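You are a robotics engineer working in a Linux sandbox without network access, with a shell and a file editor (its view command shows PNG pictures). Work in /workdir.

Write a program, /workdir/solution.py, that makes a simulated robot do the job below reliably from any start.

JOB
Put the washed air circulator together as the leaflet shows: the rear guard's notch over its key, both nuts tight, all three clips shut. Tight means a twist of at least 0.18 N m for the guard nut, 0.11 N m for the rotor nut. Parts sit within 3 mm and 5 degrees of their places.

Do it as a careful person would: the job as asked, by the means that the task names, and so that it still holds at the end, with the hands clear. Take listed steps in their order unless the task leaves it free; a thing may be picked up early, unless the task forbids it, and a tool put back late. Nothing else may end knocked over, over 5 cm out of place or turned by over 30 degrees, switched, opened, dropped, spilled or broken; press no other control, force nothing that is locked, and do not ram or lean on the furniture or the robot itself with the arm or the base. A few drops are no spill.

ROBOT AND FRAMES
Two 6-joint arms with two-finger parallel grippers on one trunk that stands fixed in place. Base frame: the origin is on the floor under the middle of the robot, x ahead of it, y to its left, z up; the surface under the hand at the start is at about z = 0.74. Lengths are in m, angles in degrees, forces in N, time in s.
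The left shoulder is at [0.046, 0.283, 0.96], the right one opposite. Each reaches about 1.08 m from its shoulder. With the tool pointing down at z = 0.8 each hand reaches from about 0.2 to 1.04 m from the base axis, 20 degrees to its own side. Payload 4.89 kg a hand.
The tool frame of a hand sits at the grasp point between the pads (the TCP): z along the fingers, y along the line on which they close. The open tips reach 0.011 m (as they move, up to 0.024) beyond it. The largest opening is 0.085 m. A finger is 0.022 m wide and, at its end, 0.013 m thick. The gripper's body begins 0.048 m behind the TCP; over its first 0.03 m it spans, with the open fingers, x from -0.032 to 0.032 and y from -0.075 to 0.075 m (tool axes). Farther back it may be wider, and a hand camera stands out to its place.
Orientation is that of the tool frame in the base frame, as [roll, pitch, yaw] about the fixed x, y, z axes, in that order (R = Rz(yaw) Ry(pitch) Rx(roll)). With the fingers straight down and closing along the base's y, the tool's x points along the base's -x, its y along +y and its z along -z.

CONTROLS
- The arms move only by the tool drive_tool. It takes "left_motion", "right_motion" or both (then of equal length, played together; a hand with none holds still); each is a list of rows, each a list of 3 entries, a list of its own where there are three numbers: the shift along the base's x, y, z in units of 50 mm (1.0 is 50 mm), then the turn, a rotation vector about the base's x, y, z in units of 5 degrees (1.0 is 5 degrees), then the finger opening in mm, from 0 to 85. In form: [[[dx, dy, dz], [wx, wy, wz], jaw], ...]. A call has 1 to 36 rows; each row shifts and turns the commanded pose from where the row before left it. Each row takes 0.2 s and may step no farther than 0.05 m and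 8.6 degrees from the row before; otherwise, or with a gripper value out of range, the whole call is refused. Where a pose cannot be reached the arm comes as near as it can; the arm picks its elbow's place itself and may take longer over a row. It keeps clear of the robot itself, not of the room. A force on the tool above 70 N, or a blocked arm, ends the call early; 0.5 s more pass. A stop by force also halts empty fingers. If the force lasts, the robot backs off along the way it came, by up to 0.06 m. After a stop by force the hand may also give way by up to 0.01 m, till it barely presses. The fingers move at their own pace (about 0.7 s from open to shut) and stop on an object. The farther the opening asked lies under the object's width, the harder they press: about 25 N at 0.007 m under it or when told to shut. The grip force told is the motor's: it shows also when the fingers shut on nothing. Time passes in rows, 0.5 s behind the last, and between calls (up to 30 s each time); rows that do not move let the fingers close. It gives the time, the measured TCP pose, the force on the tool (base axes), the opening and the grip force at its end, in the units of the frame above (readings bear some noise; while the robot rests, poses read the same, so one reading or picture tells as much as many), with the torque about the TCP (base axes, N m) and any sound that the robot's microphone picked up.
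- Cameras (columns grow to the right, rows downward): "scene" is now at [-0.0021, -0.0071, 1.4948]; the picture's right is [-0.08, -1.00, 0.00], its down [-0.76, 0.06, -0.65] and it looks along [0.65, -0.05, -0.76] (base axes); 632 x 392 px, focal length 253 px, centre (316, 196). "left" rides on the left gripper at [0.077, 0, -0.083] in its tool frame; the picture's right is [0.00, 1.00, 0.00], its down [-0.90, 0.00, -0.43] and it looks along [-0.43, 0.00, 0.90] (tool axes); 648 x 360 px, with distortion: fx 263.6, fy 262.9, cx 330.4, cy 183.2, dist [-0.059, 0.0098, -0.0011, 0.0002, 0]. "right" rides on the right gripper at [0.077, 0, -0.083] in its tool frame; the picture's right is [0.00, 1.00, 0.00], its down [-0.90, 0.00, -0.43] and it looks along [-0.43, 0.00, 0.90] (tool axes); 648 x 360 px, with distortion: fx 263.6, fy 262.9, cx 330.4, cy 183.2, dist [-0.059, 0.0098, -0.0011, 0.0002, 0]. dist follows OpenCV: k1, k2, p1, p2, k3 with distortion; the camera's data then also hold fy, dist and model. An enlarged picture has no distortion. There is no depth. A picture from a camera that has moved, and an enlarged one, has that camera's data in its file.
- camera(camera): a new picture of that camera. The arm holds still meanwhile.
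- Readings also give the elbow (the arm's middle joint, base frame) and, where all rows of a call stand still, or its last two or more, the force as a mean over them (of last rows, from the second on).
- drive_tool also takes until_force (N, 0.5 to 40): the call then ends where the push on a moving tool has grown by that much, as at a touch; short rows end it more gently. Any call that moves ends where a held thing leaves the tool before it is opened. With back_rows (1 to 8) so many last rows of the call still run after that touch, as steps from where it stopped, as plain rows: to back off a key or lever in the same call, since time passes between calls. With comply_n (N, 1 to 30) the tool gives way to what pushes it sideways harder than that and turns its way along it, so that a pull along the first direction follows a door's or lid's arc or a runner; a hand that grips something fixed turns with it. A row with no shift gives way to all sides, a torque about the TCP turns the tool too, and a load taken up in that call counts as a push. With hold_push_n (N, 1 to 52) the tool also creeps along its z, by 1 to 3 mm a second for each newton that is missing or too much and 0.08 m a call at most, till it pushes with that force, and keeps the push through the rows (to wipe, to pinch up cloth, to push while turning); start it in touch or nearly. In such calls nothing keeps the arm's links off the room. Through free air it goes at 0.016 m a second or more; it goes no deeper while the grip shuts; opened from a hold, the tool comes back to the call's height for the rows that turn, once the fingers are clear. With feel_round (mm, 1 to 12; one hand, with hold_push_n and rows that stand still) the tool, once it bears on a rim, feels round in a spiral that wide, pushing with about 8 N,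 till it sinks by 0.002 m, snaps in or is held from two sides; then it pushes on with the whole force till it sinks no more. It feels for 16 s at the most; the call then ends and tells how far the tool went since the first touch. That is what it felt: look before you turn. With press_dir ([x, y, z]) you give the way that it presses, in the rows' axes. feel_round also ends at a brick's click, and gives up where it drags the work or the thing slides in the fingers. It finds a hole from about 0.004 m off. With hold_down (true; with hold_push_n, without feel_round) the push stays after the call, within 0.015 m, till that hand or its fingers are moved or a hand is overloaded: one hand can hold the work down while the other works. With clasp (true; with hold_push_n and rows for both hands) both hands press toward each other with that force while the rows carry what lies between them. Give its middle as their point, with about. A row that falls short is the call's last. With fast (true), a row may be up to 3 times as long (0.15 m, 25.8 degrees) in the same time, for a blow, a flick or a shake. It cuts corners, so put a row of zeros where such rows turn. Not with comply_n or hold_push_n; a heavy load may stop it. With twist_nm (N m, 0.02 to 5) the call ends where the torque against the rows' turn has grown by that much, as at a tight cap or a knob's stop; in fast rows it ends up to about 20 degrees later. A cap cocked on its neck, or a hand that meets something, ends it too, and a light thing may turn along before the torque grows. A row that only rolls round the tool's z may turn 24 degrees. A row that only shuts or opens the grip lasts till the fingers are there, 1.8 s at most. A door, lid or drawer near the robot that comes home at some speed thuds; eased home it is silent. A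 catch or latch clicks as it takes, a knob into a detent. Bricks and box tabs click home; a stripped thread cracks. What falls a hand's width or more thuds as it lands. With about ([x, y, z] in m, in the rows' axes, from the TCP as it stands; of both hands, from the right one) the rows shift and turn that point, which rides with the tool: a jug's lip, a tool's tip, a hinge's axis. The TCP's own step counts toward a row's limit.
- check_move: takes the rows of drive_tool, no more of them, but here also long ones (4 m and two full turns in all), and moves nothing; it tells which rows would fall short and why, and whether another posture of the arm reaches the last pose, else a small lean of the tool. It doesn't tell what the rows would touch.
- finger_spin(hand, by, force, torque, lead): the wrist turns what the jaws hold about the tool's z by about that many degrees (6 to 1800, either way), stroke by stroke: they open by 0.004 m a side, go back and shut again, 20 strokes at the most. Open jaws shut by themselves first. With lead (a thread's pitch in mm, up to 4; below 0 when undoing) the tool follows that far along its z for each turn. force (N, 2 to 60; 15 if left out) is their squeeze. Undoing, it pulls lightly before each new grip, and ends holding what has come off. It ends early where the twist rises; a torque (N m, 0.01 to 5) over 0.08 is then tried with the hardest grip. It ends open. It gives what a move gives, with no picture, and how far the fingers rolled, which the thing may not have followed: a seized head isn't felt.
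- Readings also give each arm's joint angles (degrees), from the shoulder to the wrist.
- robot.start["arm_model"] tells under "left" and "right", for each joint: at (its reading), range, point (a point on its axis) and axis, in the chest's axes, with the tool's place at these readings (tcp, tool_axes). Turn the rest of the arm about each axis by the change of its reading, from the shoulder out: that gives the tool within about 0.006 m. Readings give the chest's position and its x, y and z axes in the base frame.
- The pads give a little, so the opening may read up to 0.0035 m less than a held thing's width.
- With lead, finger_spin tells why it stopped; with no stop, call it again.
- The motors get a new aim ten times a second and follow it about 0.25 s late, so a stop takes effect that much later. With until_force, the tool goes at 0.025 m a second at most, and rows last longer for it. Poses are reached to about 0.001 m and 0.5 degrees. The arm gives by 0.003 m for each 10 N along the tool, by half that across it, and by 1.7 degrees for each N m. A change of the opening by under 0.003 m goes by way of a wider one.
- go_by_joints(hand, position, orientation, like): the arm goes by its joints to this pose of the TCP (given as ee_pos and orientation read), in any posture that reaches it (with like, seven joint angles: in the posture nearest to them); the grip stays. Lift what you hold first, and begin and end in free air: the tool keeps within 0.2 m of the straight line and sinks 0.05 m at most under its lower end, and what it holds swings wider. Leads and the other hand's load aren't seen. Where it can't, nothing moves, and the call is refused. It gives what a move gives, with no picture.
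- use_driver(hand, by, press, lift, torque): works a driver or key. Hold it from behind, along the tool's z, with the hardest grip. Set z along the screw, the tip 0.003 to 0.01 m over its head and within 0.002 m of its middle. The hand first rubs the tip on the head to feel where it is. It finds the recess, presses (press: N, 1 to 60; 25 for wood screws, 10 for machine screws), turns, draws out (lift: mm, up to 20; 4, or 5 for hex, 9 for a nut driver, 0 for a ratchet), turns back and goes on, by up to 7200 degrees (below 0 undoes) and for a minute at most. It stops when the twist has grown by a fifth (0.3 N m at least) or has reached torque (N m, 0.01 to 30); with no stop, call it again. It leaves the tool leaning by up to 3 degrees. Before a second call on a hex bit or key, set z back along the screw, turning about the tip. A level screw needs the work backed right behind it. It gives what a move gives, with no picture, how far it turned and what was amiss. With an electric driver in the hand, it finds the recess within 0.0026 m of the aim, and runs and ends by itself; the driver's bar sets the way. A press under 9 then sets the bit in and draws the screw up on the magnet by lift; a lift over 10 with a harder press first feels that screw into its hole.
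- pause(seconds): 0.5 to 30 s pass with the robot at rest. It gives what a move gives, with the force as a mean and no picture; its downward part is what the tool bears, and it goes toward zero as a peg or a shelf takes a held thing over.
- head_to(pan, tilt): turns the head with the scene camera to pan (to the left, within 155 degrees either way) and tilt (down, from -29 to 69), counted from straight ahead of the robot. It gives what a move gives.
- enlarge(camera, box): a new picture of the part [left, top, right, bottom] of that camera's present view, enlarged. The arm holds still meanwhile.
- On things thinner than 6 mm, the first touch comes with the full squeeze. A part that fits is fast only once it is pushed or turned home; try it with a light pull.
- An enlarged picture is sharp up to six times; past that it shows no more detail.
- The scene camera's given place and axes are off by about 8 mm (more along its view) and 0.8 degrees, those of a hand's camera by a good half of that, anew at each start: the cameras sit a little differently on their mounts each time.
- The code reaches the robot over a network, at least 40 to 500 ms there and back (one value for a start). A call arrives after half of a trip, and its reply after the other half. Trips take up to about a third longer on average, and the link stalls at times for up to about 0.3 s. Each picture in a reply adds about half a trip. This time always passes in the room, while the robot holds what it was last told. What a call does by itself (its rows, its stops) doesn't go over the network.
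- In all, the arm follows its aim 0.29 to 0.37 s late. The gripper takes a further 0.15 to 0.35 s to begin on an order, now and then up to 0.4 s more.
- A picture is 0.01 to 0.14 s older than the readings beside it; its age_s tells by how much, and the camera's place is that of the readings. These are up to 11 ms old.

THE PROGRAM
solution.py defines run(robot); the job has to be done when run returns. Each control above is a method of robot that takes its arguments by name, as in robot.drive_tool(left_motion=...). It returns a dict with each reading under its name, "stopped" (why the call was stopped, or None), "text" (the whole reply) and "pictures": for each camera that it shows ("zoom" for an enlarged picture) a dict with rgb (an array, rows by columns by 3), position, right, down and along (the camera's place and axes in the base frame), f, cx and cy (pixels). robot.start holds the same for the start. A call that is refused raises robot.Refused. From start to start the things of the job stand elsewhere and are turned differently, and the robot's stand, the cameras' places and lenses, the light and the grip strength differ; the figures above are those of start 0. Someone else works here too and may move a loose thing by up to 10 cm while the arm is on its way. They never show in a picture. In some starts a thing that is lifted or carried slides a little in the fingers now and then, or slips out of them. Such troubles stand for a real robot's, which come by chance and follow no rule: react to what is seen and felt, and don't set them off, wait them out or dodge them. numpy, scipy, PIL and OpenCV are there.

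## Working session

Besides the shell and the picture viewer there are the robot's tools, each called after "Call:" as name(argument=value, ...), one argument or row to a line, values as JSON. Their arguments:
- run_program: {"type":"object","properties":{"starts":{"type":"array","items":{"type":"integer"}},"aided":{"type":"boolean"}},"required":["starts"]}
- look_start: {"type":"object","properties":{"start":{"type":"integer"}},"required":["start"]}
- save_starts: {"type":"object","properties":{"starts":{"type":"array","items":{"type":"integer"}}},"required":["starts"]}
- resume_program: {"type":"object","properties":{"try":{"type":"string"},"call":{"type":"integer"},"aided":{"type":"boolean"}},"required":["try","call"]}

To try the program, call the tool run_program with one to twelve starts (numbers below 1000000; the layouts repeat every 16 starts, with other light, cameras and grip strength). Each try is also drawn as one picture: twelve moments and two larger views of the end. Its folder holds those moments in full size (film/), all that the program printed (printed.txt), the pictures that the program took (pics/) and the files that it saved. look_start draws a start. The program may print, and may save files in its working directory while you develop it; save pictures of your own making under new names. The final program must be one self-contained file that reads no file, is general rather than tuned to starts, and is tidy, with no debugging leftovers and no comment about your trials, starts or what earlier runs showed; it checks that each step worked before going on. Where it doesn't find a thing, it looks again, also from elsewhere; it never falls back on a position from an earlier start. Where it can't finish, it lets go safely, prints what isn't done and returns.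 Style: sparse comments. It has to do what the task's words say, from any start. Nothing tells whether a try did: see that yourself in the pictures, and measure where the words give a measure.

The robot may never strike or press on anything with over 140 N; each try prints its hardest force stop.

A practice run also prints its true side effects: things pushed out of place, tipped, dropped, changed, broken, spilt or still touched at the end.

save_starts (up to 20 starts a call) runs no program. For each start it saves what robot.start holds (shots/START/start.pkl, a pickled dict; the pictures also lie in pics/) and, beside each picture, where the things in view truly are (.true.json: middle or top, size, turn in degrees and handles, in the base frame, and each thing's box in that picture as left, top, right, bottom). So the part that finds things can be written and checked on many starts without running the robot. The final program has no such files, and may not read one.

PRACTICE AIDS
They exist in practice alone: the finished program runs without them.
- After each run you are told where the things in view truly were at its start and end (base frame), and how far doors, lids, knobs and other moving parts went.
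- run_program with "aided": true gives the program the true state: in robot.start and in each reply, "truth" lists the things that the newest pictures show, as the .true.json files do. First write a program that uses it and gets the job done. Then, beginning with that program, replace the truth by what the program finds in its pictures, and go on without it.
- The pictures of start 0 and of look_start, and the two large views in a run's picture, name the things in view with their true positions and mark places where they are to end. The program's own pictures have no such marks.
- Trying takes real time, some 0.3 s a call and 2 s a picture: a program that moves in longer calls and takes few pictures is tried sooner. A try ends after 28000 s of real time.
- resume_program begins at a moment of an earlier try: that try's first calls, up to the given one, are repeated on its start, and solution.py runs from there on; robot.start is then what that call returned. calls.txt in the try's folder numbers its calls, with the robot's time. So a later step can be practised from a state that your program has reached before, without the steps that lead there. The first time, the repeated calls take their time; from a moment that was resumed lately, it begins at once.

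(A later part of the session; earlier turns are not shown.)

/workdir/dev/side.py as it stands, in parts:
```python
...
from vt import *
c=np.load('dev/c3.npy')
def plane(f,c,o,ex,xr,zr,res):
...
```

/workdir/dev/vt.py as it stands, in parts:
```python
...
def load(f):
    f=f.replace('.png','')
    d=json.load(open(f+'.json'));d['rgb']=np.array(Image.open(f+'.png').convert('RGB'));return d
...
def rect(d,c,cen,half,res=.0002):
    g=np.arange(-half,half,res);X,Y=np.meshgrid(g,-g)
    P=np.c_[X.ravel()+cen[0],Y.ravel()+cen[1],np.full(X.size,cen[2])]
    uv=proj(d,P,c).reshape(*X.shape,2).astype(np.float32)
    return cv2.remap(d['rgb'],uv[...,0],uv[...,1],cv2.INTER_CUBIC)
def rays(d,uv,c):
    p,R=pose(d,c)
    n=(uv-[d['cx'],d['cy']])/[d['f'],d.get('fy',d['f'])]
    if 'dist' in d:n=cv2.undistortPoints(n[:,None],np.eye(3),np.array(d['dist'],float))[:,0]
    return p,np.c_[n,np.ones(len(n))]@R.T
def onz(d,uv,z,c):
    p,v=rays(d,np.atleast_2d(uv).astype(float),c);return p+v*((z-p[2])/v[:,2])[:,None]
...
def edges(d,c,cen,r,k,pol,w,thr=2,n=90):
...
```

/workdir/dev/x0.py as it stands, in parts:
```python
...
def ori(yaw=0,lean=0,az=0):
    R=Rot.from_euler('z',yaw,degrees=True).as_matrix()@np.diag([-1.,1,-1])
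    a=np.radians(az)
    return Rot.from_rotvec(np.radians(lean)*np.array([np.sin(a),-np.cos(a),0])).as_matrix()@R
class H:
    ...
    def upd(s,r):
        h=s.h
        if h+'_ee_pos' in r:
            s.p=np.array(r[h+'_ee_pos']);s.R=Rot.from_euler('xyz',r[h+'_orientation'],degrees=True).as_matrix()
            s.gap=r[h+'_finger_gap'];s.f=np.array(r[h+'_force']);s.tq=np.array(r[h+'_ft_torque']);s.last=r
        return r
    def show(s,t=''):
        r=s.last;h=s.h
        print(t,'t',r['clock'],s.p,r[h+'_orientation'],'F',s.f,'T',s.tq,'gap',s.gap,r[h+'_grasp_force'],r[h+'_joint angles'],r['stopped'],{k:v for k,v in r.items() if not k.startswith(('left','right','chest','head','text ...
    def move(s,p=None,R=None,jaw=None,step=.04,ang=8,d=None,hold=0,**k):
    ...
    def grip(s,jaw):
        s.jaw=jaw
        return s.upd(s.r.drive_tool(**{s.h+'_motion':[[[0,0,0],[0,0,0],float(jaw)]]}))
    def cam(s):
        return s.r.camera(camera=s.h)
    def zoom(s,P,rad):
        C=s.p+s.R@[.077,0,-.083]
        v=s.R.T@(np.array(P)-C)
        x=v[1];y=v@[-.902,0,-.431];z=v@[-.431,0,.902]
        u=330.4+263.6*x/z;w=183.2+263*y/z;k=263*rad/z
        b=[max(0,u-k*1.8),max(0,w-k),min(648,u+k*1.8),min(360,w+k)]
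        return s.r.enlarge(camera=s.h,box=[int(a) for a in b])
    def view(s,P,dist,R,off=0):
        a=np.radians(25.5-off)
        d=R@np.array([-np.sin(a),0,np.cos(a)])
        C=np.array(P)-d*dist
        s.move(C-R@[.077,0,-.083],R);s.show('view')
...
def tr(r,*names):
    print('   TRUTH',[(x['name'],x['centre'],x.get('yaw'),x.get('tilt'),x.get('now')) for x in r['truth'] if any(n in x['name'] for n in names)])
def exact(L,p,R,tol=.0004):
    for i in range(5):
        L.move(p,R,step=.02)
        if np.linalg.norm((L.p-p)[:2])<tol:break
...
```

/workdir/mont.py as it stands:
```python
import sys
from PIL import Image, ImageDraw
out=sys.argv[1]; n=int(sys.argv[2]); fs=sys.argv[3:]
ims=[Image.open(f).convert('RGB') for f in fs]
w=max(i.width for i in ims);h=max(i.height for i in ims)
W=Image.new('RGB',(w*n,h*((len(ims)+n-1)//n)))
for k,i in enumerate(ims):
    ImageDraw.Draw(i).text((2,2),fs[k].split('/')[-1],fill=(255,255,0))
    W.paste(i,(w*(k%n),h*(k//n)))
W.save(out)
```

View /workdir/pics/m.png

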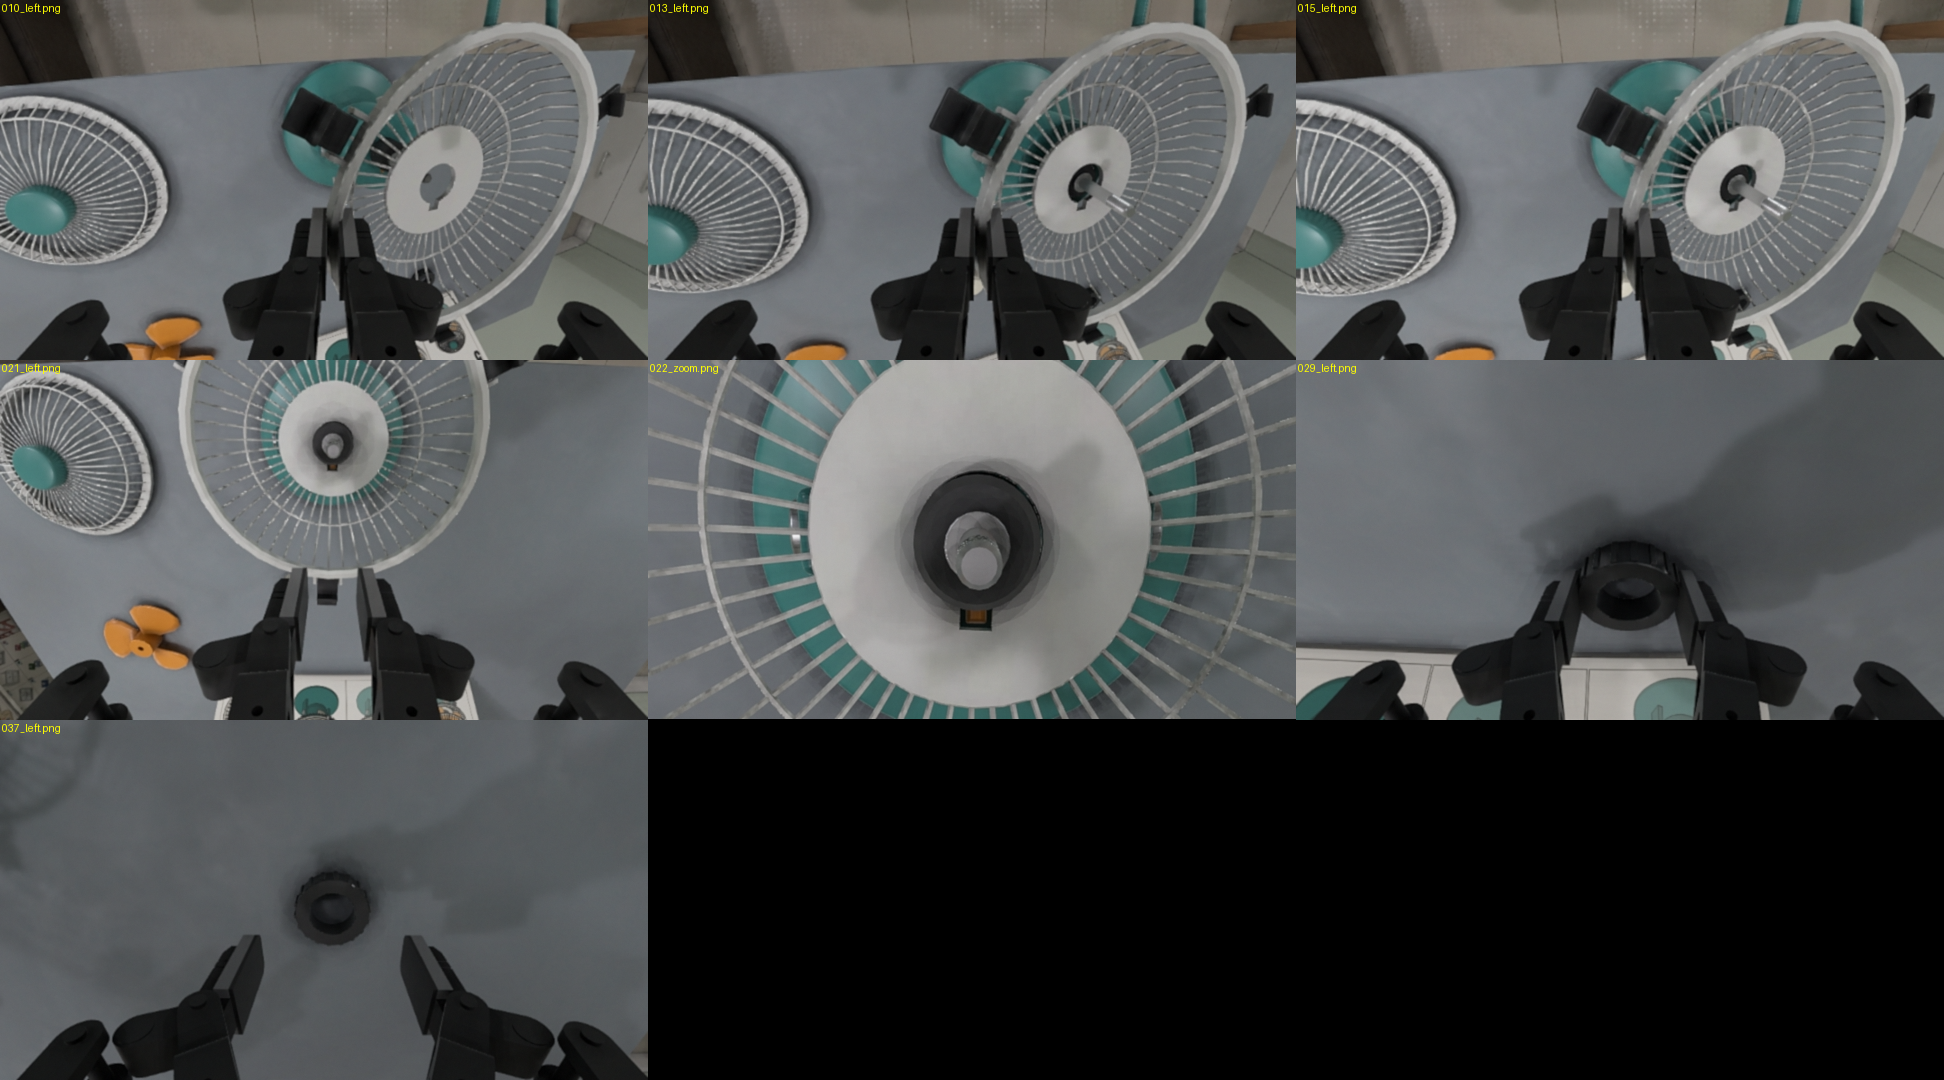

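```bash
cd /workdir; cat > dev/e5.py <<'E'
def run(robot):
    L=H(robot,'left') if 'left_ee_pos' in robot.start else None
    m=np.array([.6863,.0794,0])
    L.move([.8025,.349,.80],ori(),jaw=60);exact(L,[.8025,.349,.775],ori());L.move([.8025,.349,.765],step=.004,until_force=3);L.grip(0);L.show('grip')
    dz=L.p[2]-.74
    L.move(d=[0,0,.19]);L.move(m+[0,0,.92+dz]);L.cam();L.zoom(L.p-[0,0,.018],.025)
    exact(L,m+[0,0,.872+dz],ori());L.show();L.cam()
    L.move(d=[0,0,-.02],step=.002,until_force=3);L.show('down');print(L.p[2]-dz);tr(L.cam(),'nut')
    L.move(hold=4,hold_push_n=5);L.show('push');print(L.p[2]-dz);tr(L.cam(),'nut')
    for i in range(2):
        r=L.upd(robot.finger_spin(hand='left',by=360*(1+3*i),lead=3,torque=.25));L.show('spin');print(r['text'][:400]);tr(L.cam(),'nut','motor','rear')
E
cat dev/x0.py dev/e5.py > solution.py
```

```text
(no output)
```

Call:
resume_program(
  try="runs/007_start3",
  call=30,
  aided=true,
)

```text
start 3: the program ran to its end; ended at 73 s after 22 calls; force stops 5, the hardest at 75 N; side effects: none; picture: runs/008_start3/film.png
truly, at the start (base frame, m): circulator motor middle [0.687, 0.079, 0.824], turned 90.0 degrees; rear wire guard middle [0.757, 0.38, 0.761], turned 93.0 degrees; rotor middle [0.981, -0.214, 0.754], turned 169.0 degrees; front wire guard middle [0.711, -0.22, 0.769], turned -151.0 degrees; guard nut middle [0.998, 0.23, 0.748], turned -65.0 degrees; rotor nut middle [0.878, 0.025, 0.751], turned 46.0 degrees; left guard clip middle [0.718, 0.285, 0.777], turned to -0.0 degrees (shut 90.0, open 0.0); right guard clip middle [0.707, 0.471, 0.777], turned to -0.0 degrees (shut 90.0, open 0.0)
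truly, at the end (base frame, m): circulator motor middle [0.687, 0.079, 0.824], turned 90.0 degrees; rear wire guard middle [0.677, 0.08, 0.866], turned 87.0 degrees; rotor middle [0.981, -0.214, 0.754], turned 169.0 degrees; front wire guard middle [0.711, -0.22, 0.769], turned -151.0 degrees; guard nut middle [0.74, 0.173, 0.748], turned -49.0 degrees; rotor nut middle [0.878, 0.025, 0.751], turned 46.0 degrees; lower guard clip middle [0.794, 0.075, 0.882], turned to -0.0 degrees (shut 90.0, open 0.0); left guard clip middle [0.629, -0.011, 0.882], turned to -0.0 degrees (shut 90.0, open 0.0); right guard clip middle [0.637, 0.175, 0.882], turned to -0.0 degrees (shut 90.0, open 0.0)
truly, parts that move: left guard clip turns from 90 (shut) to 0 (open) degrees: -0 at the start, -0 to -0 on the way, -0 at the end; right guard clip turns from 90 (shut) to 0 (open) degrees: -0 at the start, -0 to -0 on the way, -0 at the end; lower guard clip turns from 90 (shut) to 0 (open) degrees: -0 at the start, -0 to -0 on the way, -0 at the end
.0, 77.7, 112.9, 90.3, 17.7] stopped in row 2 (left hand): the force on the tool changed by as much as was asked; the commanded pose now lies on the row's line, as far along as the tool got {'stops so far': '5, the hardest at 75 N'}
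0.9088
   TRUTH [('guard nut', [0.74, 0.173, 0.748], -49.0, 0, None), ('rotor nut', [0.878, 0.025, 0.751], 46.0, 0, None)]
push t 67.8 [0.6937 0.0792 0.9331] [-179.8, 1.7, -179.9] F [-0.1 -0.1  4.7] T [-0.02  0.05  0.03] gap 0.0001 14.3 [17.6, 33.6, 0.0, 77.7, 112.9, 90.3, 17.7] None {'stops so far': '5, the hardest at 75 N'}
0.9088
   TRUTH [('guard nut', [0.74, 0.173, 0.748], -49.0, 0, None), ('rotor nut', [0.878, 0.025, 0.751], 46.0, 0, None)]
spin t 70.3 [0.6937 0.0792 0.9331] [-179.8, 1.7, -179.9] F [-0.2  0.6  0.2] T [-0.02  0.    0.  ] gap 0.0001 14.3 [17.7, 33.5, 0.0, 77.7, 112.9, 90.3, 17.7] the jaws are shut, and hold nothing {'stops so far': '5, the hardest at 75 N', 'fingers rolled': 0.0, 'strokes': 0}
clock: 70.3
left_ee_pos: [0.6937, 0.0792, 0.9331]
left_orientation: [-179.8, 1.7, -179.9]
left_force: [-0.2, 0.6, 0.2]
left_mean force: [-0.03, 0.04, 1.38]
left_ft_torque: [-0.02, 0.0, 0.0]
left_finger_gap: 0.0001
left_grasp_force: 14.3
left_joint angles: [17.7, 33.5, 0.0, 77.7, 112.9, 90.3, 17.7]
left_elbow: [0.2803, 0.3437, 1.3128]
right_ee_pos: [0.5177, -0.2146, 1.0755]
right_orientation: [-180
   TRUTH [('circulator motor', [0.687, 0.079, 0.824], 90.0, 0, None), ('rear wire guard', [0.677, 0.08, 0.866], 87.0, 0, None), ('guard nut', [0.74, 0.173, 0.748], -49.0, 0, None), ('rotor nut', [0.878, 0.025, 0.751], 46.0, 0, None)]
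spin t 72.8 [0.6937 0.0792 0.9331] [-179.8, 1.7, -179.9] F [-0.2  0.4  0.5] T [-0.01 -0.01  0.02] gap 0.0001 14.5 [17.7, 33.5, 0.0, 77.7, 112.9, 90.3, 17.7] the jaws are shut, and hold nothing {'stops so far': '5, the hardest at 75 N', 'fingers rolled': 0.0, 'strokes': 0}
clock: 72.8
left_ee_pos: [0.6937, 0.0792, 0.9331]
left_orientation: [-179.8, 1.7, -179.9]
left_force: [-0.2, 0.4, 0.5]
left_mean force: [0.11, 0.03, -0.08]
left_ft_torque: [-0.01, -0.01, 0.02]
left_finger_gap: 0.0001
left_grasp_force: 14.5
left_joint angles: [17.7, 33.5, 0.0, 77.7, 112.9, 90.3, 17.7]
left_elbow: [0.2803, 0.3437, 1.3128]
right_ee_pos: [0.5177, -0.2146, 1.0755]
right_orientation: [-
   TRUTH [('circulator motor', [0.687, 0.079, 0.824], 90.0, 0, None), ('rear wire guard', [0.677, 0.08, 0.866], 87.0, 0, None), ('guard nut', [0.74, 0.173, 0.748], -49.0, 0, None), ('rotor nut', [0.878, 0.025, 0.751], 46.0, 0, None)]
```

```bash
cd /workdir; head -6 runs/008*/printed.txt | cut -c1-400; cat runs/008*/calls.txt | tail -24;  P=runs/008_start3/pics; python3 mont.py pics/m.png 3 $(ls $P/*.png | sed -n 1,3p)
```

```text
grip t 52.3 [0.802  0.3488 0.7643] [179.9, 0.0, -180.0] F [0.8 0.  0.1] T [-0.01  0.02  0.02] gap 0.0453 23.6 [-4.8, 48.7, 0.0, 78.1, 126.8, 90.1, -4.8] None {}
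 t 64.6 [0.6929 0.0792 0.9334] [-179.8, 1.5, -179.9] F [-1.4 -0.2  1. ] T [ 0.01 -0.05 -0.03] gap 0.0001 14.3 [17.6, 33.6, 0.0, 77.7, 112.7, 90.3, 17.7] stopped in row 2 (left hand): the force on the tool passed its limit at 73 N (the readings are from after the stop); the commanded pose is now the measured one {'stops so far': '5, the hardest at 75 N'}
down t 65.8 [0.6938 0.0792 0.9331] [-179.8, 1.7, -179.9] F [-0.3  0.   1.4] T [-0.02  0.03  0.  ] gap 0.0001 14.1 [17.6, 33.5, 0.0, 77.7, 112.9, 90.3, 17.7] stopped in row 2 (left hand): the force on the tool changed by as much as was asked; the commanded pose now lies on the row's line, as far along as the tool got {'stops so far': '5, the hardest at 75 N'}
0.9088
   TRUTH [('guard nut', [0.74, 0.173, 0.748], -49.0, 0, None), ('rotor nut', [0.878, 0.025, 0.751], 46.0, 0, None)]
push t 67.8 [0.6937 0.0792 0.9331] [-179.8, 1.7, -179.9] F [-0.1 -0.1  4.7] T [-0.02  0.05  0.03] gap 0.0001 14.3 [17.6, 33.6, 0.0, 77.7, 112.9, 90.3, 17.7] None {'stops so far': '5, the hardest at 75 N'}
29 44.4 s drive_tool
30 45.6 s drive_tool
31 47.3 s drive_tool
32 48.5 s drive_tool
33 50.0 s drive_tool
34 52.3 s drive_tool
35 54.1 s drive_tool
36 56.8 s drive_tool
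37 56.9 s camera
38 57.1 s enlarge
39 58.9 s drive_tool
40 60.2 s drive_tool
41 61.7 s drive_tool
42 63.2 s drive_tool
43 64.6 s drive_tool
44 64.7 s camera
45 65.8 s drive_tool
46 66.0 s camera
47 67.8 s drive_tool
48 67.9 s camera
49 70.3 s finger_spin
50 70.4 s camera
51 72.8 s finger_spin
52 72.9 s camera
```

View /workdir/runs/008_start3/film.png

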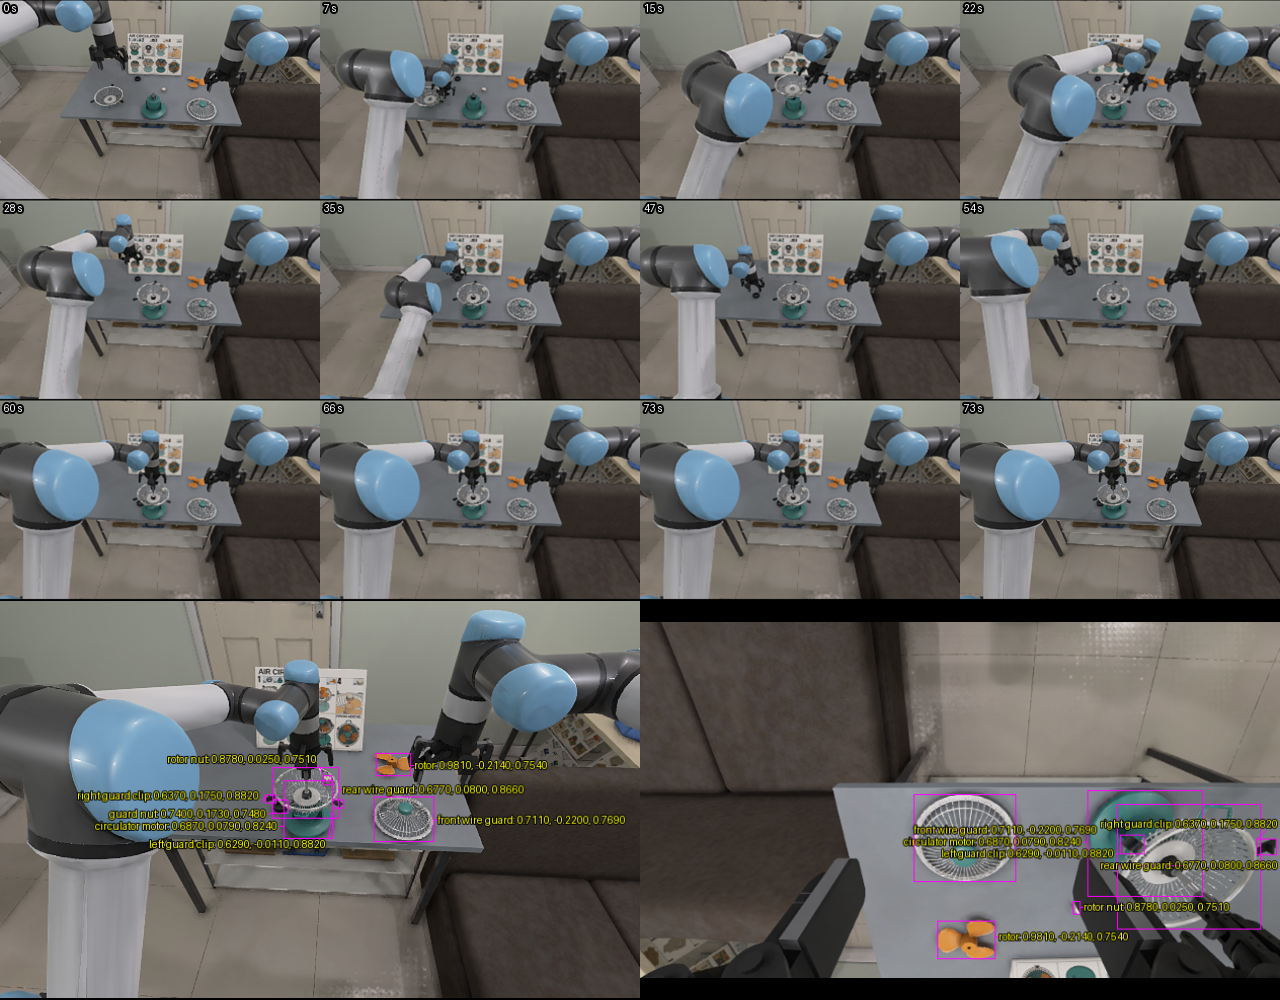

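```bash
cd /workdir; cat > dev/e5.py <<'E'
def run(robot):
    L=H(robot,'left') if 'left_ee_pos' in robot.start else None
    m=np.array([.6863,.0794,0])
    L.move([.8025,.349,.80],ori(),jaw=60);exact(L,[.8025,.349,.775],ori());L.move([.8025,.349,.764],step=.004,until_force=3);L.grip(0);L.show('grip')
    dz=L.p[2]-.74
    L.move(d=[0,0,.19],step=.02);L.show('up');L.move(m+[0,0,.92+dz],step=.02);L.show('over');L.cam();L.zoom(L.p-[0,0,.018],.025)
    if L.gap<.04:
        print(L.last['text']);return
    L.move(m+[0,0,.88+dz],step=.005,until_force=4)
    exact(L,m+[0,0,.872+dz],ori());L.show();L.cam()
    L.move(d=[0,0,-.02],step=.002,until_force=3);L.show('down');print(L.p[2]-dz);tr(L.cam(),'nut')
    L.move(hold=4,hold_push_n=5);L.show('push');print(L.p[2]-dz);tr(L.cam(),'nut')
    for i in range(2):
        r=L.upd(robot.finger_spin(hand='left',by=360*(1+3*i),lead=3,torque=.25));L.show('spin');tr(L.cam(),'nut','motor','rear')
E
cat dev/x0.py dev/e5.py > solution.py
```

```text
(no output)
```

Call:
resume_program(
  try="runs/007_start3",
  call=30,
  aided=true,
)

```text
start 3: the program ran to its end; ended at 174 s after 23 calls; force stops 0; side effects: none; picture: runs/009_start3/film.png
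truly, at the start (base frame, m): circulator motor middle [0.687, 0.079, 0.824], turned 90.0 degrees; rear wire guard middle [0.757, 0.38, 0.761], turned 93.0 degrees; rotor middle [0.981, -0.214, 0.754], turned 169.0 degrees; front wire guard middle [0.711, -0.22, 0.769], turned -151.0 degrees; guard nut middle [0.998, 0.23, 0.748], turned -65.0 degrees; rotor nut middle [0.878, 0.025, 0.751], turned 46.0 degrees; left guard clip middle [0.718, 0.285, 0.777], turned to -0.0 degrees (shut 90.0, open 0.0); right guard clip middle [0.707, 0.471, 0.777], turned to -0.0 degrees (shut 90.0, open 0.0)
truly, at the end (base frame, m): circulator motor middle [0.687, 0.079, 0.824], turned 90.0 degrees; rear wire guard middle [0.677, 0.08, 0.866], turned 87.0 degrees; rotor middle [0.981, -0.214, 0.754], turned 169.0 degrees; front wire guard middle [0.711, -0.22, 0.769], turned -151.0 degrees; guard nut middle [0.687, 0.079, 0.859], turned -49.0 degrees; rotor nut middle [0.878, 0.025, 0.751], turned 46.0 degrees; left guard clip middle [0.629, -0.011, 0.882], turned to -0.0 degrees (shut 90.0, open 0.0); lower guard clip middle [0.794, 0.075, 0.882], turned to -0.0 degrees (shut 90.0, open 0.0); right guard clip middle [0.637, 0.175, 0.882], turned to -0.0 degrees (shut 90.0, open 0.0)
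truly, parts that move: left guard clip turns from 90 (shut) to 0 (open) degrees: -0 at the start, -0 to -0 on the way, -0 at the end; right guard clip turns from 90 (shut) to 0 (open) degrees: -0 at the start, -0 to -0 on the way, -0 at the end; lower guard clip turns from 90 (shut) to 0 (open) degrees: -0 at the start, -0 to -0 on the way, -0 at the end
grip t 52.5 [0.802  0.3487 0.7632] [179.9, 0.0, -180.0] F [0.8 0.  0.2] T [-0.01  0.02  0.02] gap 0.0453 23.6 [-4.8, 48.8, 0.0, 78.1, 126.9, 90.1, -4.8] None {}
up t 55.3 [0.8026 0.349  0.9528] [179.9, 0.0, -180.0] F [-0.1  0.3 -0.9] T [-0.02 -0.02  0.03] gap 0.0453 23.6 [-4.8, 37.1, 0.0, 68.4, 105.5, 90.1, -4.8] None {}
over t 59.1 [0.6848 0.0801 0.9441] [179.8, 0.0, 180.0] F [-0.3  0.8  0.3] T [ 0.03 -0.01  0.01] gap 0.0453 23.9 [17.7, 32.7, 0.0, 76.9, 109.5, 90.1, 17.7] None {}
 t 67.1 [0.6869 0.0794 0.8952] [179.9, 0.0, -180.0] F [-0.3  0.3  0.3] T [-0.02  0.03  0.04] gap 0.0453 23.7 [17.7, 35.6, 0.0, 79.9, 115.4, 90.1, 17.8] None {}
down t 70.1 [0.6865 0.079  0.8796] [179.9, 0.0, -180.0] F [ 0.4 -0.9  0.1] T [-0.07  0.01 -0.02] gap 0.0453 23.7 [17.8, 36.5, 0.0, 80.9, 117.3, 90.1, 17.8] stopped in row 11 (left hand): the force on the tool changed by as much as was asked; the commanded pose now lies on the row's line, as far along as the tool got {}
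0.8564
   TRUTH [('guard nut', [0.687, 0.079, 0.864], -64.0, 0, None), ('rotor nut', [0.878, 0.025, 0.751], 46.0, 0, None)]
push t 72.1 [0.6865 0.0791 0.8797] [-179.8, 0.1, -180.0] F [-1.2  0.5  4.2] T [-0.13  0.   -0.01] gap 0.0453 23.4 [17.7, 36.4, 0.0, 81.1, 117.5, 89.9, 17.7] None {}
0.8565
   TRUTH [('guard nut', [0.687, 0.079, 0.864], -64.0, 0, None), ('rotor nut', [0.878, 0.025, 0.751], 46.0, 0, None)]
spin t 103.3 [0.6866 0.0791 0.8784] [-180.0, -0.4, -179.5] F [-0.6  0.2  0.7] T [0.02 0.02 0.05] gap 0.0667 0.1 [17.7, 36.7, 0.0, 80.6, 116.9, 89.9, 18.1] None {'fingers rolled': 360.0, 'strokes': 4}
   TRUTH [('circulator motor', [0.687, 0.079, 0.824], 90.0, 0, None), ('rear wire guard', [0.677, 0.08, 0.866], 87.0, 0, None), ('guard nut', [0.687, 0.079, 0.863], -61.0, 0, None), ('rotor nut', [0.878, 0.025, 0.751], 46.0, 0, None)]
spin t 173.7 [0.6871 0.0791 0.875 ] [179.8, -0.6, 11.5] F [ 0.4 -0.4  0.1] T [0.01 0.01 0.01] gap 0.0667 0.0 [17.8, 36.6, 0.0, 81.7, 118.9, 90.1, -150.7] None {'fingers rolled': 1070.0, 'strokes': 7}
   TRUTH [('circulator motor', [0.687, 0.079, 0.824], 90.0, 0, None), ('rear wire guard', [0.677, 0.08, 0.866], 87.0, 0, None), ('guard nut', [0.687, 0.079, 0.859], -49.0, 0, None), ('rotor nut', [0.878, 0.025, 0.751], 46.0, 0, None)]
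```

```bash
cd /workdir; tail -3 runs/009*/calls.txt; cat > dev/e5.py <<'E'
def run(robot):
    L=H(robot,'left')
    L.show()
    for i in range(4):
        r=L.upd(robot.finger_spin(hand='left',by=360,lead=1.5,torque=.25));L.show('spin');print([l for l in r['text'].split('\n') if not l.startswith(('left','right','chest','head'))]);tr(L.cam(),'guard nut','motor','rear')
        if r['stopped']:break
E
cat dev/x0.py dev/e5.py > solution.py
```

```text
51 103.4 s camera
52 173.7 s finger_spin
53 173.8 s camera
```

Call:
resume_program(
  try="runs/009_start3",
  call=52,
  aided=true,
)

```text
start 3: the program ran to its end; ended at 262 s after 6 calls; force stops 0; side effects: none; picture: runs/010_start3/film.png
truly, at the start (base frame, m): circulator motor middle [0.687, 0.079, 0.824], turned 90.0 degrees; rear wire guard middle [0.757, 0.38, 0.761], turned 93.0 degrees; rotor middle [0.981, -0.214, 0.754], turned 169.0 degrees; front wire guard middle [0.711, -0.22, 0.769], turned -151.0 degrees; guard nut middle [0.998, 0.23, 0.748], turned -65.0 degrees; rotor nut middle [0.878, 0.025, 0.751], turned 46.0 degrees; left guard clip middle [0.718, 0.285, 0.777], turned to -0.0 degrees (shut 90.0, open 0.0); right guard clip middle [0.707, 0.471, 0.777], turned to -0.0 degrees (shut 90.0, open 0.0)
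truly, at the end (base frame, m): circulator motor middle [0.688, 0.079, 0.824], turned 88.0 degrees; rear wire guard middle [0.678, 0.081, 0.866], turned 79.0 degrees; rotor middle [0.981, -0.214, 0.754], turned 169.0 degrees; front wire guard middle [0.711, -0.22, 0.769], turned -151.0 degrees; guard nut middle [0.688, 0.079, 0.856], turned -67.0 degrees; rotor nut middle [0.878, 0.025, 0.751], turned 46.0 degrees; left guard clip middle [0.618, -0.002, 0.882], turned to -0.0 degrees (shut 90.0, open 0.0); right guard clip middle [0.652, 0.181, 0.882], turned to -0.0 degrees (shut 90.0, open 0.0)
truly, parts that move: left guard clip turns from 90 (shut) to 0 (open) degrees: -0 at the start, -0 to -0 on the way, -0 at the end; right guard clip turns from 90 (shut) to 0 (open) degrees: -0 at the start, -0 to -0 on the way, -0 at the end; lower guard clip turns from 90 (shut) to 0 (open) degrees: -0 at the start, -0 to -0 on the way, -0 at the end
, 'axis': [[0.0, 0.0, -1.0], [0.0931, 0.9957, 0.0], [0.0, 0.0, 0.0], [0.0931, 0.9957, 0.0], [-0.0931, -0.9957, 0.0], [0.9957, -0.0931, 0.0003], [-0.0002, 0.0003, 1.0]], 'slides': [False, False, False, False, False, False, False], 'tcp': [0.5779, 0.2369, 0.1639], 'tool_axes': [[-1.0, -0.0002, -0.0002], [-0.0002, 1.0, -0.0003], [0.0002, -0.0003, -1.0]]}, 'right': {'at': [8.64, -0.39, 0.0, 100.31, 99.94, 89.98, 8.65], 'range': [[-170.0, 170.0], [-95.0, 112.0], [0.0, 0.0], [2.0, 164.0], [-66.0, 273.0], [-170.0, 170.0], [-175.0, 175.0]], 'point': [[0.06, -0.42, 0.0], [0.0393, -0.2836, 0.0], [0.0393, -0.2836, 0.0], [0.0561, -0.4135, 0.425], [0.4378, -0.3555, 0.3575], [0.4188, -0.2299, 0.3575], [0.5177, -0.2149, 0.2575]], 'axis': [[0.0, 0.0, 1.0], [-0.1503, 0.9886, 0.0], [0.0, 0.0, 0.0], [-0.1503, 0.9886, 0.0], [0.1503, -0.9886, 0.0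], [-0.9886, -0.1503, -0.0004], [0.0004, 0.0005, -1.0]], 'slides': [False, False, False, False, False, False, False], 'tcp': [0.5177, -0.2148, 0.1155], 'tool_axes': [[-1.0, 0.0001, -0.0004], [0.0001, 1.0, 0.0005], [0.0004, 0.0005, -1.0]]}}}
spin t 207.6 [0.6877 0.0787 0.8712] [180.0, 0.0, 10.3] F [ 0.3 -0.7 -0.1] T [ 0.    0.01 -0.01] gap 0.0671 0.1 [17.7, 37.1, 0.0, 81.2, 118.3, 90.0, -152.0] None {'fingers rolled': 360.0, 'strokes': 3}
['clock: 207.6', 'fingers rolled: 360.0', 'strokes: 3']
   TRUTH [('circulator motor', [0.688, 0.079, 0.824], 89.0, 0, None), ('rear wire guard', [0.678, 0.081, 0.866], 80.0, 0, None), ('guard nut', [0.688, 0.079, 0.858], -50.0, 0, None)]
spin t 238.7 [0.6877 0.0787 0.8712] [-179.8, 0.0, 10.4] F [-0.8  0.4  0.2] T [0.02 0.   0.01] gap 0.0671 0.1 [17.8, 37.2, 0.0, 81.0, 118.2, 90.2, -151.8] None {'fingers rolled': 360.0, 'strokes': 3}
['clock: 238.7', 'fingers rolled: 360.0', 'strokes: 3']
   TRUTH [('circulator motor', [0.688, 0.079, 0.824], 88.0, 0, None), ('rear wire guard', [0.678, 0.081, 0.866], 79.0, 0, None), ('guard nut', [0.688, 0.079, 0.857], -50.0, 0, None)]
spin t 262.1 [0.6879 0.0787 0.8718] [-180.0, 0.1, 173.7] F [0.5 0.6 0.5] T [ 0.03  0.   -0.01] gap 0.0671 0.1 [17.7, 37.1, 0.0, 81.1, 118.3, 90.0, 11.5] the twist at the wrist rose to the torque asked for {'fingers rolled': 8.0, 'strokes': 2}
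['clock: 262.1', 'fingers rolled: 8.0', 'strokes: 2', 'stopped: the twist at the wrist rose to the torque asked for']
   TRUTH [('circulator motor', [0.688, 0.079, 0.824], 88.0, 0, None), ('rear wire guard', [0.678, 0.081, 0.866], 79.0, 0, None), ('guard nut', [0.688, 0.079, 0.856], -67.0, 0, None)]
```

```bash
cd /workdir; sed -i "s/'clock','stopped'))/'clock','stopped','arm_model'))/" dev/x0.py; grep -n "" runs/009*/calls.txt | tail -9; cat > dev/e5.py <<'E'
def run(robot):
    L=H(robot,'left')
    L.grip(56);L.move(d=[0,0,.003]);L.show()
    for i in range(4):
        r=L.upd(robot.finger_spin(hand='left',by=900,lead=1.5,torque=.25));L.show('spin');tr(L.cam(),'guard nut','motor','rear')
        if r['stopped']:break
    L.move(d=[0,0,.08]);m=np.array([.6863,.0794,0])
    L.view(m+[0,0,.87],.18,ori(0),20);L.cam();tr(L.zoom(m+[0,0,.85],.04),'rear','motor')
E
cat dev/x0.py dev/e5.py > solution.py
```

```text
45:45 67.2 s camera
46:46 70.1 s drive_tool
47:47 70.2 s camera
48:48 72.1 s drive_tool
49:49 72.2 s camera
50:50 103.3 s finger_spin
51:51 103.4 s camera
52:52 173.7 s finger_spin
53:53 173.8 s camera
```

Call:
resume_program(
  try="runs/009_start3",
  call=48,
  aided=true,
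)

```text
start 3: the program ran to its end; ended at 257 s after 12 calls; force stops 0; side effects: none; picture: runs/011_start3/film.png
truly, at the start (base frame, m): circulator motor middle [0.687, 0.079, 0.824], turned 90.0 degrees; rear wire guard middle [0.757, 0.38, 0.761], turned 93.0 degrees; rotor middle [0.981, -0.214, 0.754], turned 169.0 degrees; front wire guard middle [0.711, -0.22, 0.769], turned -151.0 degrees; guard nut middle [0.998, 0.23, 0.748], turned -65.0 degrees; rotor nut middle [0.878, 0.025, 0.751], turned 46.0 degrees; left guard clip middle [0.718, 0.285, 0.777], turned to -0.0 degrees (shut 90.0, open 0.0); right guard clip middle [0.707, 0.471, 0.777], turned to -0.0 degrees (shut 90.0, open 0.0)
truly, at the end (base frame, m): circulator motor middle [0.687, 0.079, 0.824], turned 88.0 degrees; rear wire guard middle [0.677, 0.081, 0.866], turned 85.0 degrees; rotor middle [0.981, -0.214, 0.754], turned 169.0 degrees; front wire guard middle [0.711, -0.22, 0.769], turned -151.0 degrees; guard nut middle [0.687, 0.079, 0.856], turned -77.0 degrees; rotor nut middle [0.878, 0.025, 0.751], turned 46.0 degrees; lower guard clip middle [0.793, 0.07, 0.882], turned to -0.0 degrees (shut 90.0, open 0.0); right guard clip middle [0.641, 0.177, 0.882], turned to -0.0 degrees (shut 90.0, open 0.0); left guard clip middle [0.625, -0.008, 0.882], turned to -0.0 degrees (shut 90.0, open 0.0); leaflet middle [1.16, 0.105, 0.873], turned -90.0 degrees
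truly, parts that move: left guard clip turns from 90 (shut) to 0 (open) degrees: -0 at the start, -0 to -0 on the way, -0 at the end; right guard clip turns from 90 (shut) to 0 (open) degrees: -0 at the start, -0 to -0 on the way, -0 at the end; lower guard clip turns from 90 (shut) to 0 (open) degrees: -0 at the start, -0 to -0 on the way, -0 at the end
 t 74.8 [0.6864 0.0792 0.8806] [-179.9, 0.1, -180.0] F [ 0.2 -0.5  0.1] T [-0.01  0.03  0.02] gap 0.0564 0.1 [17.7, 36.3, 0.0, 81.0, 117.4, 89.9, 17.7] None {}
spin t 142.2 [0.6866 0.0792 0.8781] [-179.4, 0.1, -179.3] F [ 0.2 -0.8  0.1] T [0.03 0.01 0.03] gap 0.0668 0.0 [17.5, 36.4, 0.0, 81.4, 118.0, 89.4, 18.2] None {'fingers rolled': 900.0, 'strokes': 7}
   TRUTH [('circulator motor', [0.687, 0.079, 0.824], 90.0, 0, None), ('rear wire guard', [0.677, 0.08, 0.866], 87.0, 0, None), ('guard nut', [0.687, 0.079, 0.861], 119.0, 0, None)]
spin t 203.3 [0.6872 0.0792 0.8757] [179.4, 0.3, 10.9] F [-0.5  0.8 -0.1] T [0.02 0.   0.  ] gap 0.0668 0.0 [17.5, 36.7, 0.0, 81.2, 117.8, 89.4, -151.6] None {'fingers rolled': 890.0, 'strokes': 6}
   TRUTH [('circulator motor', [0.687, 0.079, 0.824], 90.0, 0, None), ('rear wire guard', [0.677, 0.08, 0.866], 87.0, 0, None), ('guard nut', [0.687, 0.079, 0.858], -50.0, 0, None)]
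spin t 253.3 [0.6871 0.0791 0.8749] [-179.7, 0.0, 164.5] F [0.3 0.5 0.4] T [0.03 0.02 0.01] gap 0.0668 0.0 [17.6, 36.8, 0.0, 81.1, 117.9, 89.7, 2.1] the twist at the wrist rose to the torque asked for {'fingers rolled': 379.0, 'strokes': 5}
   TRUTH [('circulator motor', [0.687, 0.079, 0.824], 88.0, 0, None), ('rear wire guard', [0.677, 0.081, 0.866], 85.0, 0, None), ('guard nut', [0.687, 0.079, 0.856], -77.0, 0, None)]
view t 256.6 [0.7461 0.0781 0.9656] [-179.8, -0.1, 179.7] F [ 0.3 -0.2  0. ] T [0.01 0.06 0.03] gap 0.0561 0.1 [16.3, 39.6, 0.0, 62.1, 101.6, 89.8, 16.1] None {}
   TRUTH [('circulator motor', [0.687, 0.079, 0.824], 88.0, 0, None), ('rear wire guard', [0.677, 0.081, 0.866], 85.0, 0, None)]
```

```bash
cd /workdir; tail -4 runs/011*/calls.txt; cat > dev/e6.py <<'E'
def run(robot):
    L=H(robot,'left');Rr=H(robot,'right')
    L.move([.6,.4,1.05],ori())
    n=np.array([.981,-.214,.759]);R=ori(0,10,0)
    Rr.move([.9,-.214,.95],R,jaw=50);Rr.move([.975,-.214,.81],R);P=n-.0235*R[:,2]+[0,0,.001]
    Rr.move(P+[0,0,.01]);Rr.move(P,step=.004,until_force=3);Rr.show('down');Rr.grip(0);Rr.show('grip');tr(Rr.cam(),'rotor')
    Rr.move(d=[0,0,.02],step=.01);Rr.move(d=[-.10,.11,0],step=.02);Rr.show();tr(Rr.cam(),'rotor');Rr.move(d=[0,0,-.03],step=.002,until_force=3);Rr.show('set');Rr.grip(50);Rr.move(d=[0,0,.05]);r=Rr.cam();tr(r,'rotor')
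    Rr.move([.8,-.25,1.0]);Rr.move([.5,-.4,1.1],ori())
    n=np.array([t['centre'] for t in r['truth'] if t['name']=='rotor'][0])
    L.move([.7,.2,1.05],jaw=85)
    for yaw,lean in ((-30,15),(-100,15),(40,15)):
        R=ori(yaw,lean,-30)
        L.view(n,.25,R,10);L.zoom(n,.075)
E
cat dev/x0.py dev/e6.py > solution.py
```

```text
57 255.4 s drive_tool
58 256.6 s drive_tool
59 256.7 s camera
60 256.9 s enlarge
```

Call:
resume_program(
  try="runs/011_start3",
  call=58,
  aided=true,
)

```text
start 3: the program ran to its end; ended at 298 s after 23 calls; force stops 0; side effects: none; picture: runs/012_start3/film.png
truly, at the start (base frame, m): circulator motor middle [0.687, 0.079, 0.824], turned 90.0 degrees; rear wire guard middle [0.757, 0.38, 0.761], turned 93.0 degrees; rotor middle [0.981, -0.214, 0.754], turned 169.0 degrees; front wire guard middle [0.711, -0.22, 0.769], turned -151.0 degrees; guard nut middle [0.998, 0.23, 0.748], turned -65.0 degrees; rotor nut middle [0.878, 0.025, 0.751], turned 46.0 degrees; left guard clip middle [0.718, 0.285, 0.777], turned to -0.0 degrees (shut 90.0, open 0.0); right guard clip middle [0.707, 0.471, 0.777], turned to -0.0 degrees (shut 90.0, open 0.0)
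truly, at the end (base frame, m): circulator motor middle [0.686, 0.079, 0.824], turned 87.0 degrees; rear wire guard middle [0.677, 0.081, 0.866], turned 84.0 degrees; rotor middle [0.882, -0.108, 0.754], turned 169.0 degrees; front wire guard middle [0.711, -0.22, 0.769], turned -151.0 degrees; guard nut middle [0.686, 0.079, 0.856], turned -81.0 degrees; rotor nut middle [0.878, 0.025, 0.751], turned 46.0 degrees; lower guard clip middle [0.793, 0.069, 0.882], turned to -0.0 degrees (shut 90.0, open 0.0); left guard clip middle [0.624, -0.008, 0.882], turned to -0.0 degrees (shut 90.0, open 0.0); right guard clip middle [0.642, 0.178, 0.882], turned to -0.0 degrees (shut 90.0, open 0.0); leaflet middle [1.16, 0.105, 0.873], turned -90.0 degrees
truly, parts that move: left guard clip turns from 90 (shut) to 0 (open) degrees: -0 at the start, -0 to -0 on the way, -0 at the end; right guard clip turns from 90 (shut) to 0 (open) degrees: -0 at the start, -0 to -0 on the way, -0 at the end; lower guard clip turns from 90 (shut) to 0 (open) degrees: -0 at the start, -0 to -0 on the way, -0 at the end
down t 268.6 [ 0.9769 -0.214   0.7822] [-179.7, 10.2, 180.0] F [0.9 0.4 0.3] T [-0.01  0.01  0.01] gap 0.0499 0.0 [4.8, 72.9, 0.0, 29.1, 112.2, 91.2, 4.7] None {}
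grip t 270.7 [ 0.9769 -0.2139  0.7824] [-179.7, 10.2, 180.0] F [0.7 0.4 0.3] T [-0.03  0.01 -0.01] gap 0.0352 23.4 [4.8, 72.9, 0.0, 29.1, 112.2, 91.2, 4.7] None {}
   TRUTH [('rotor', [0.981, -0.217, 0.754], 169.0, 0, None), ('rotor nut', [0.878, 0.025, 0.751], 46.0, 0, None)]
 t 274.7 [ 0.8766 -0.1038  0.8027] [-179.6, 10.3, 180.0] F [ 0.1  0.  -0.3] T [-0.01  0.05  0.03] gap 0.0352 23.5 [13.1, 59.4, 0.0, 53.6, 122.9, 92.7, 12.9] None {}
   TRUTH [('rotor', [0.88, -0.107, 0.774], 169.0, 0, None), ('rotor nut', [0.878, 0.025, 0.751], 46.0, 0, None)]
set t 278.2 [ 0.8775 -0.1045  0.7824] [-179.7, 10.3, 180.0] F [-0.5  0.1  0.4] T [ 0.02 -0.05 -0.01] gap 0.0352 23.7 [13.0, 60.9, 0.0, 53.8, 124.7, 92.6, 12.9] stopped in row 13 (right hand): the force on the tool changed by as much as was asked; the commanded pose now lies on the row's line, as far along as the tool got {}
   TRUTH [('rotor', [0.882, -0.108, 0.754], 169.0, 0, None), ('rotor nut', [0.878, 0.025, 0.751], 46.0, 0, None)]
view t 290.4 [ 0.8558 -0.0917  0.908 ] [-179.9, 14.8, 150.0] F [ 0.6 -0.1 -0.7] T [0.04 0.03 0.  ] gap 0.085 0.0 [24.2, 65.2, 0.0, 27.9, 107.8, 88.5, -5.6] None {}
view t 293.3 [ 0.8459 -0.0975  0.9077] [165.8, 5.2, 79.2] F [-0.2 -0.6 -0.1] T [ 0.01 -0.03 -0.04] gap 0.085 0.0 [24.8, 63.5, 0.0, 31.4, 110.0, 88.5, -75.1] None {}
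view t 297.8 [ 0.854  -0.0813  0.9078] [-165.8, 5.1, -139.0] F [1.  0.8 0.6] T [ 0.01  0.   -0.03] gap 0.085 0.1 [23.6, 63.1, 0.0, 32.3, 110.4, 88.4, 64.2] None {}
```

```bash
cd /workdir; P=runs/012_start3/pics; ls $P; python3 mont.py pics/m.png 3 $(ls $P/*.png | tail -6); tail -2 runs/012*/calls.txt
```

```text
084_right.json
084_right.png
087_right.json
087_right.png
091_right.json
091_right.png
097_zoom.json
097_zoom.png
099_zoom.json
099_zoom.png
101_zoom.json
101_zoom.png
80 297.8 s drive_tool
81 298.0 s enlarge
```

View /workdir/pics/m.png

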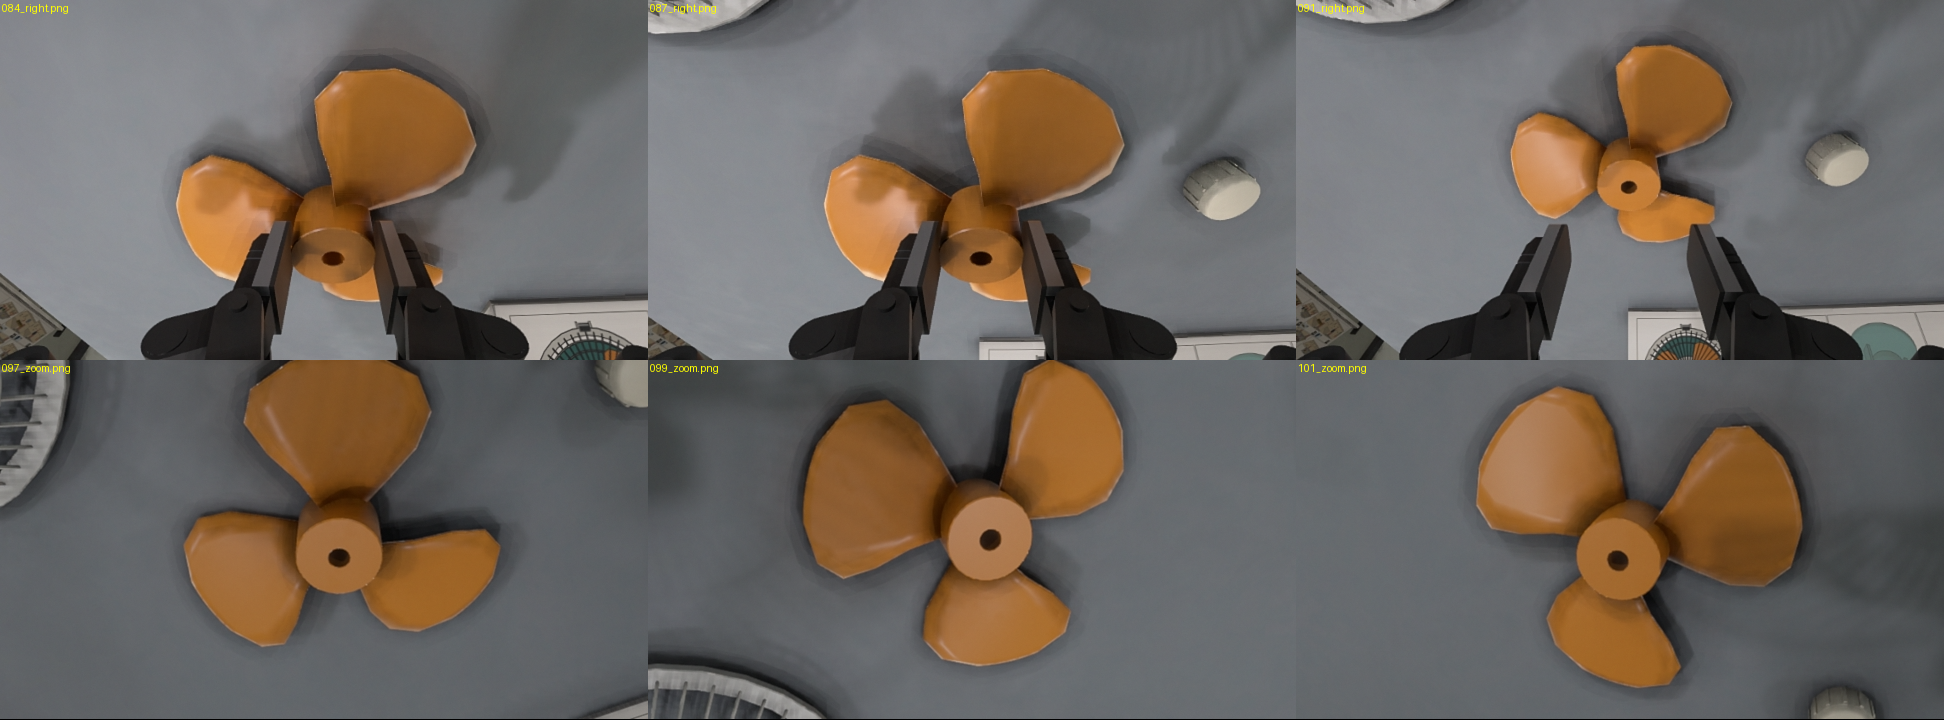

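```bash
cd /workdir; cat > dev/geo2.py <<'E'
import sys;sys.path.insert(0,'dev')
from vt import *
c=np.load('dev/c3.npy')
D=[load(f'runs/012_start3/pics/{i:03d}_zoom') for i in (97,99,101)]
x=np.array([.882,-.108,.768,.0045,.0175])
for w in (.003,.002,.001,.0007):
    O=[(d,k,edges(d,c,x[:3],x[3+k],'L',1-2*k,w,1)) for d in D for k in (0,1)]
    res=lambda x:np.concatenate([np.linalg.norm(onz(d,e,x[2],c)[:,:2]-x[:2],axis=1)-x[3+k] for d,k,e in O])*1000
    x=least_squares(res,x,loss='cauchy',f_scale=.2,x_scale=.005).x
print(x,np.median(abs(res(x))))
Image.fromarray(np.hstack([rect(d,c,[x[0],x[1],.752],.08,.00025) for d in D])).save('pics/m.png')
# blade corner triangulation
def tri(L):
    A=np.zeros((3,3));b=np.zeros(3)
    for d,u in L:
        p,v=rays(d,np.array([u],float),c);v=v[0]/np.linalg.norm(v);M=np.eye(3)-np.outer(v,v);A+=M;b+=M@p
    P=np.linalg.solve(A,b)-[x[0],x[1],.74];return np.hypot(*P[:2]).round(4),np.degrees(np.arctan2(P[1],P[0])).round(),P[2].round(4)
print(tri([(D[0],(184,185)),(D[2],(1559-1296,27))]))
print(tri([(D[0],(266,285)),(D[2],(1478-1296,150))]))
print(tri([(D[0],(499,185)),(D[1],(1051-648,1))]))
E
python3 dev/geo2.py
```

```text
[ 0.88395073 -0.10409592  0.7695346   0.00444105  0.01769455] 0.07486944977816565
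(np.float64(0.0687), np.float64(-115.0), np.float64(0.0089))
(np.float64(0.0687), np.float64(-60.0), np.float64(0.0154))
(np.float64(0.0691), np.float64(58.0), np.float64(0.0152))
```

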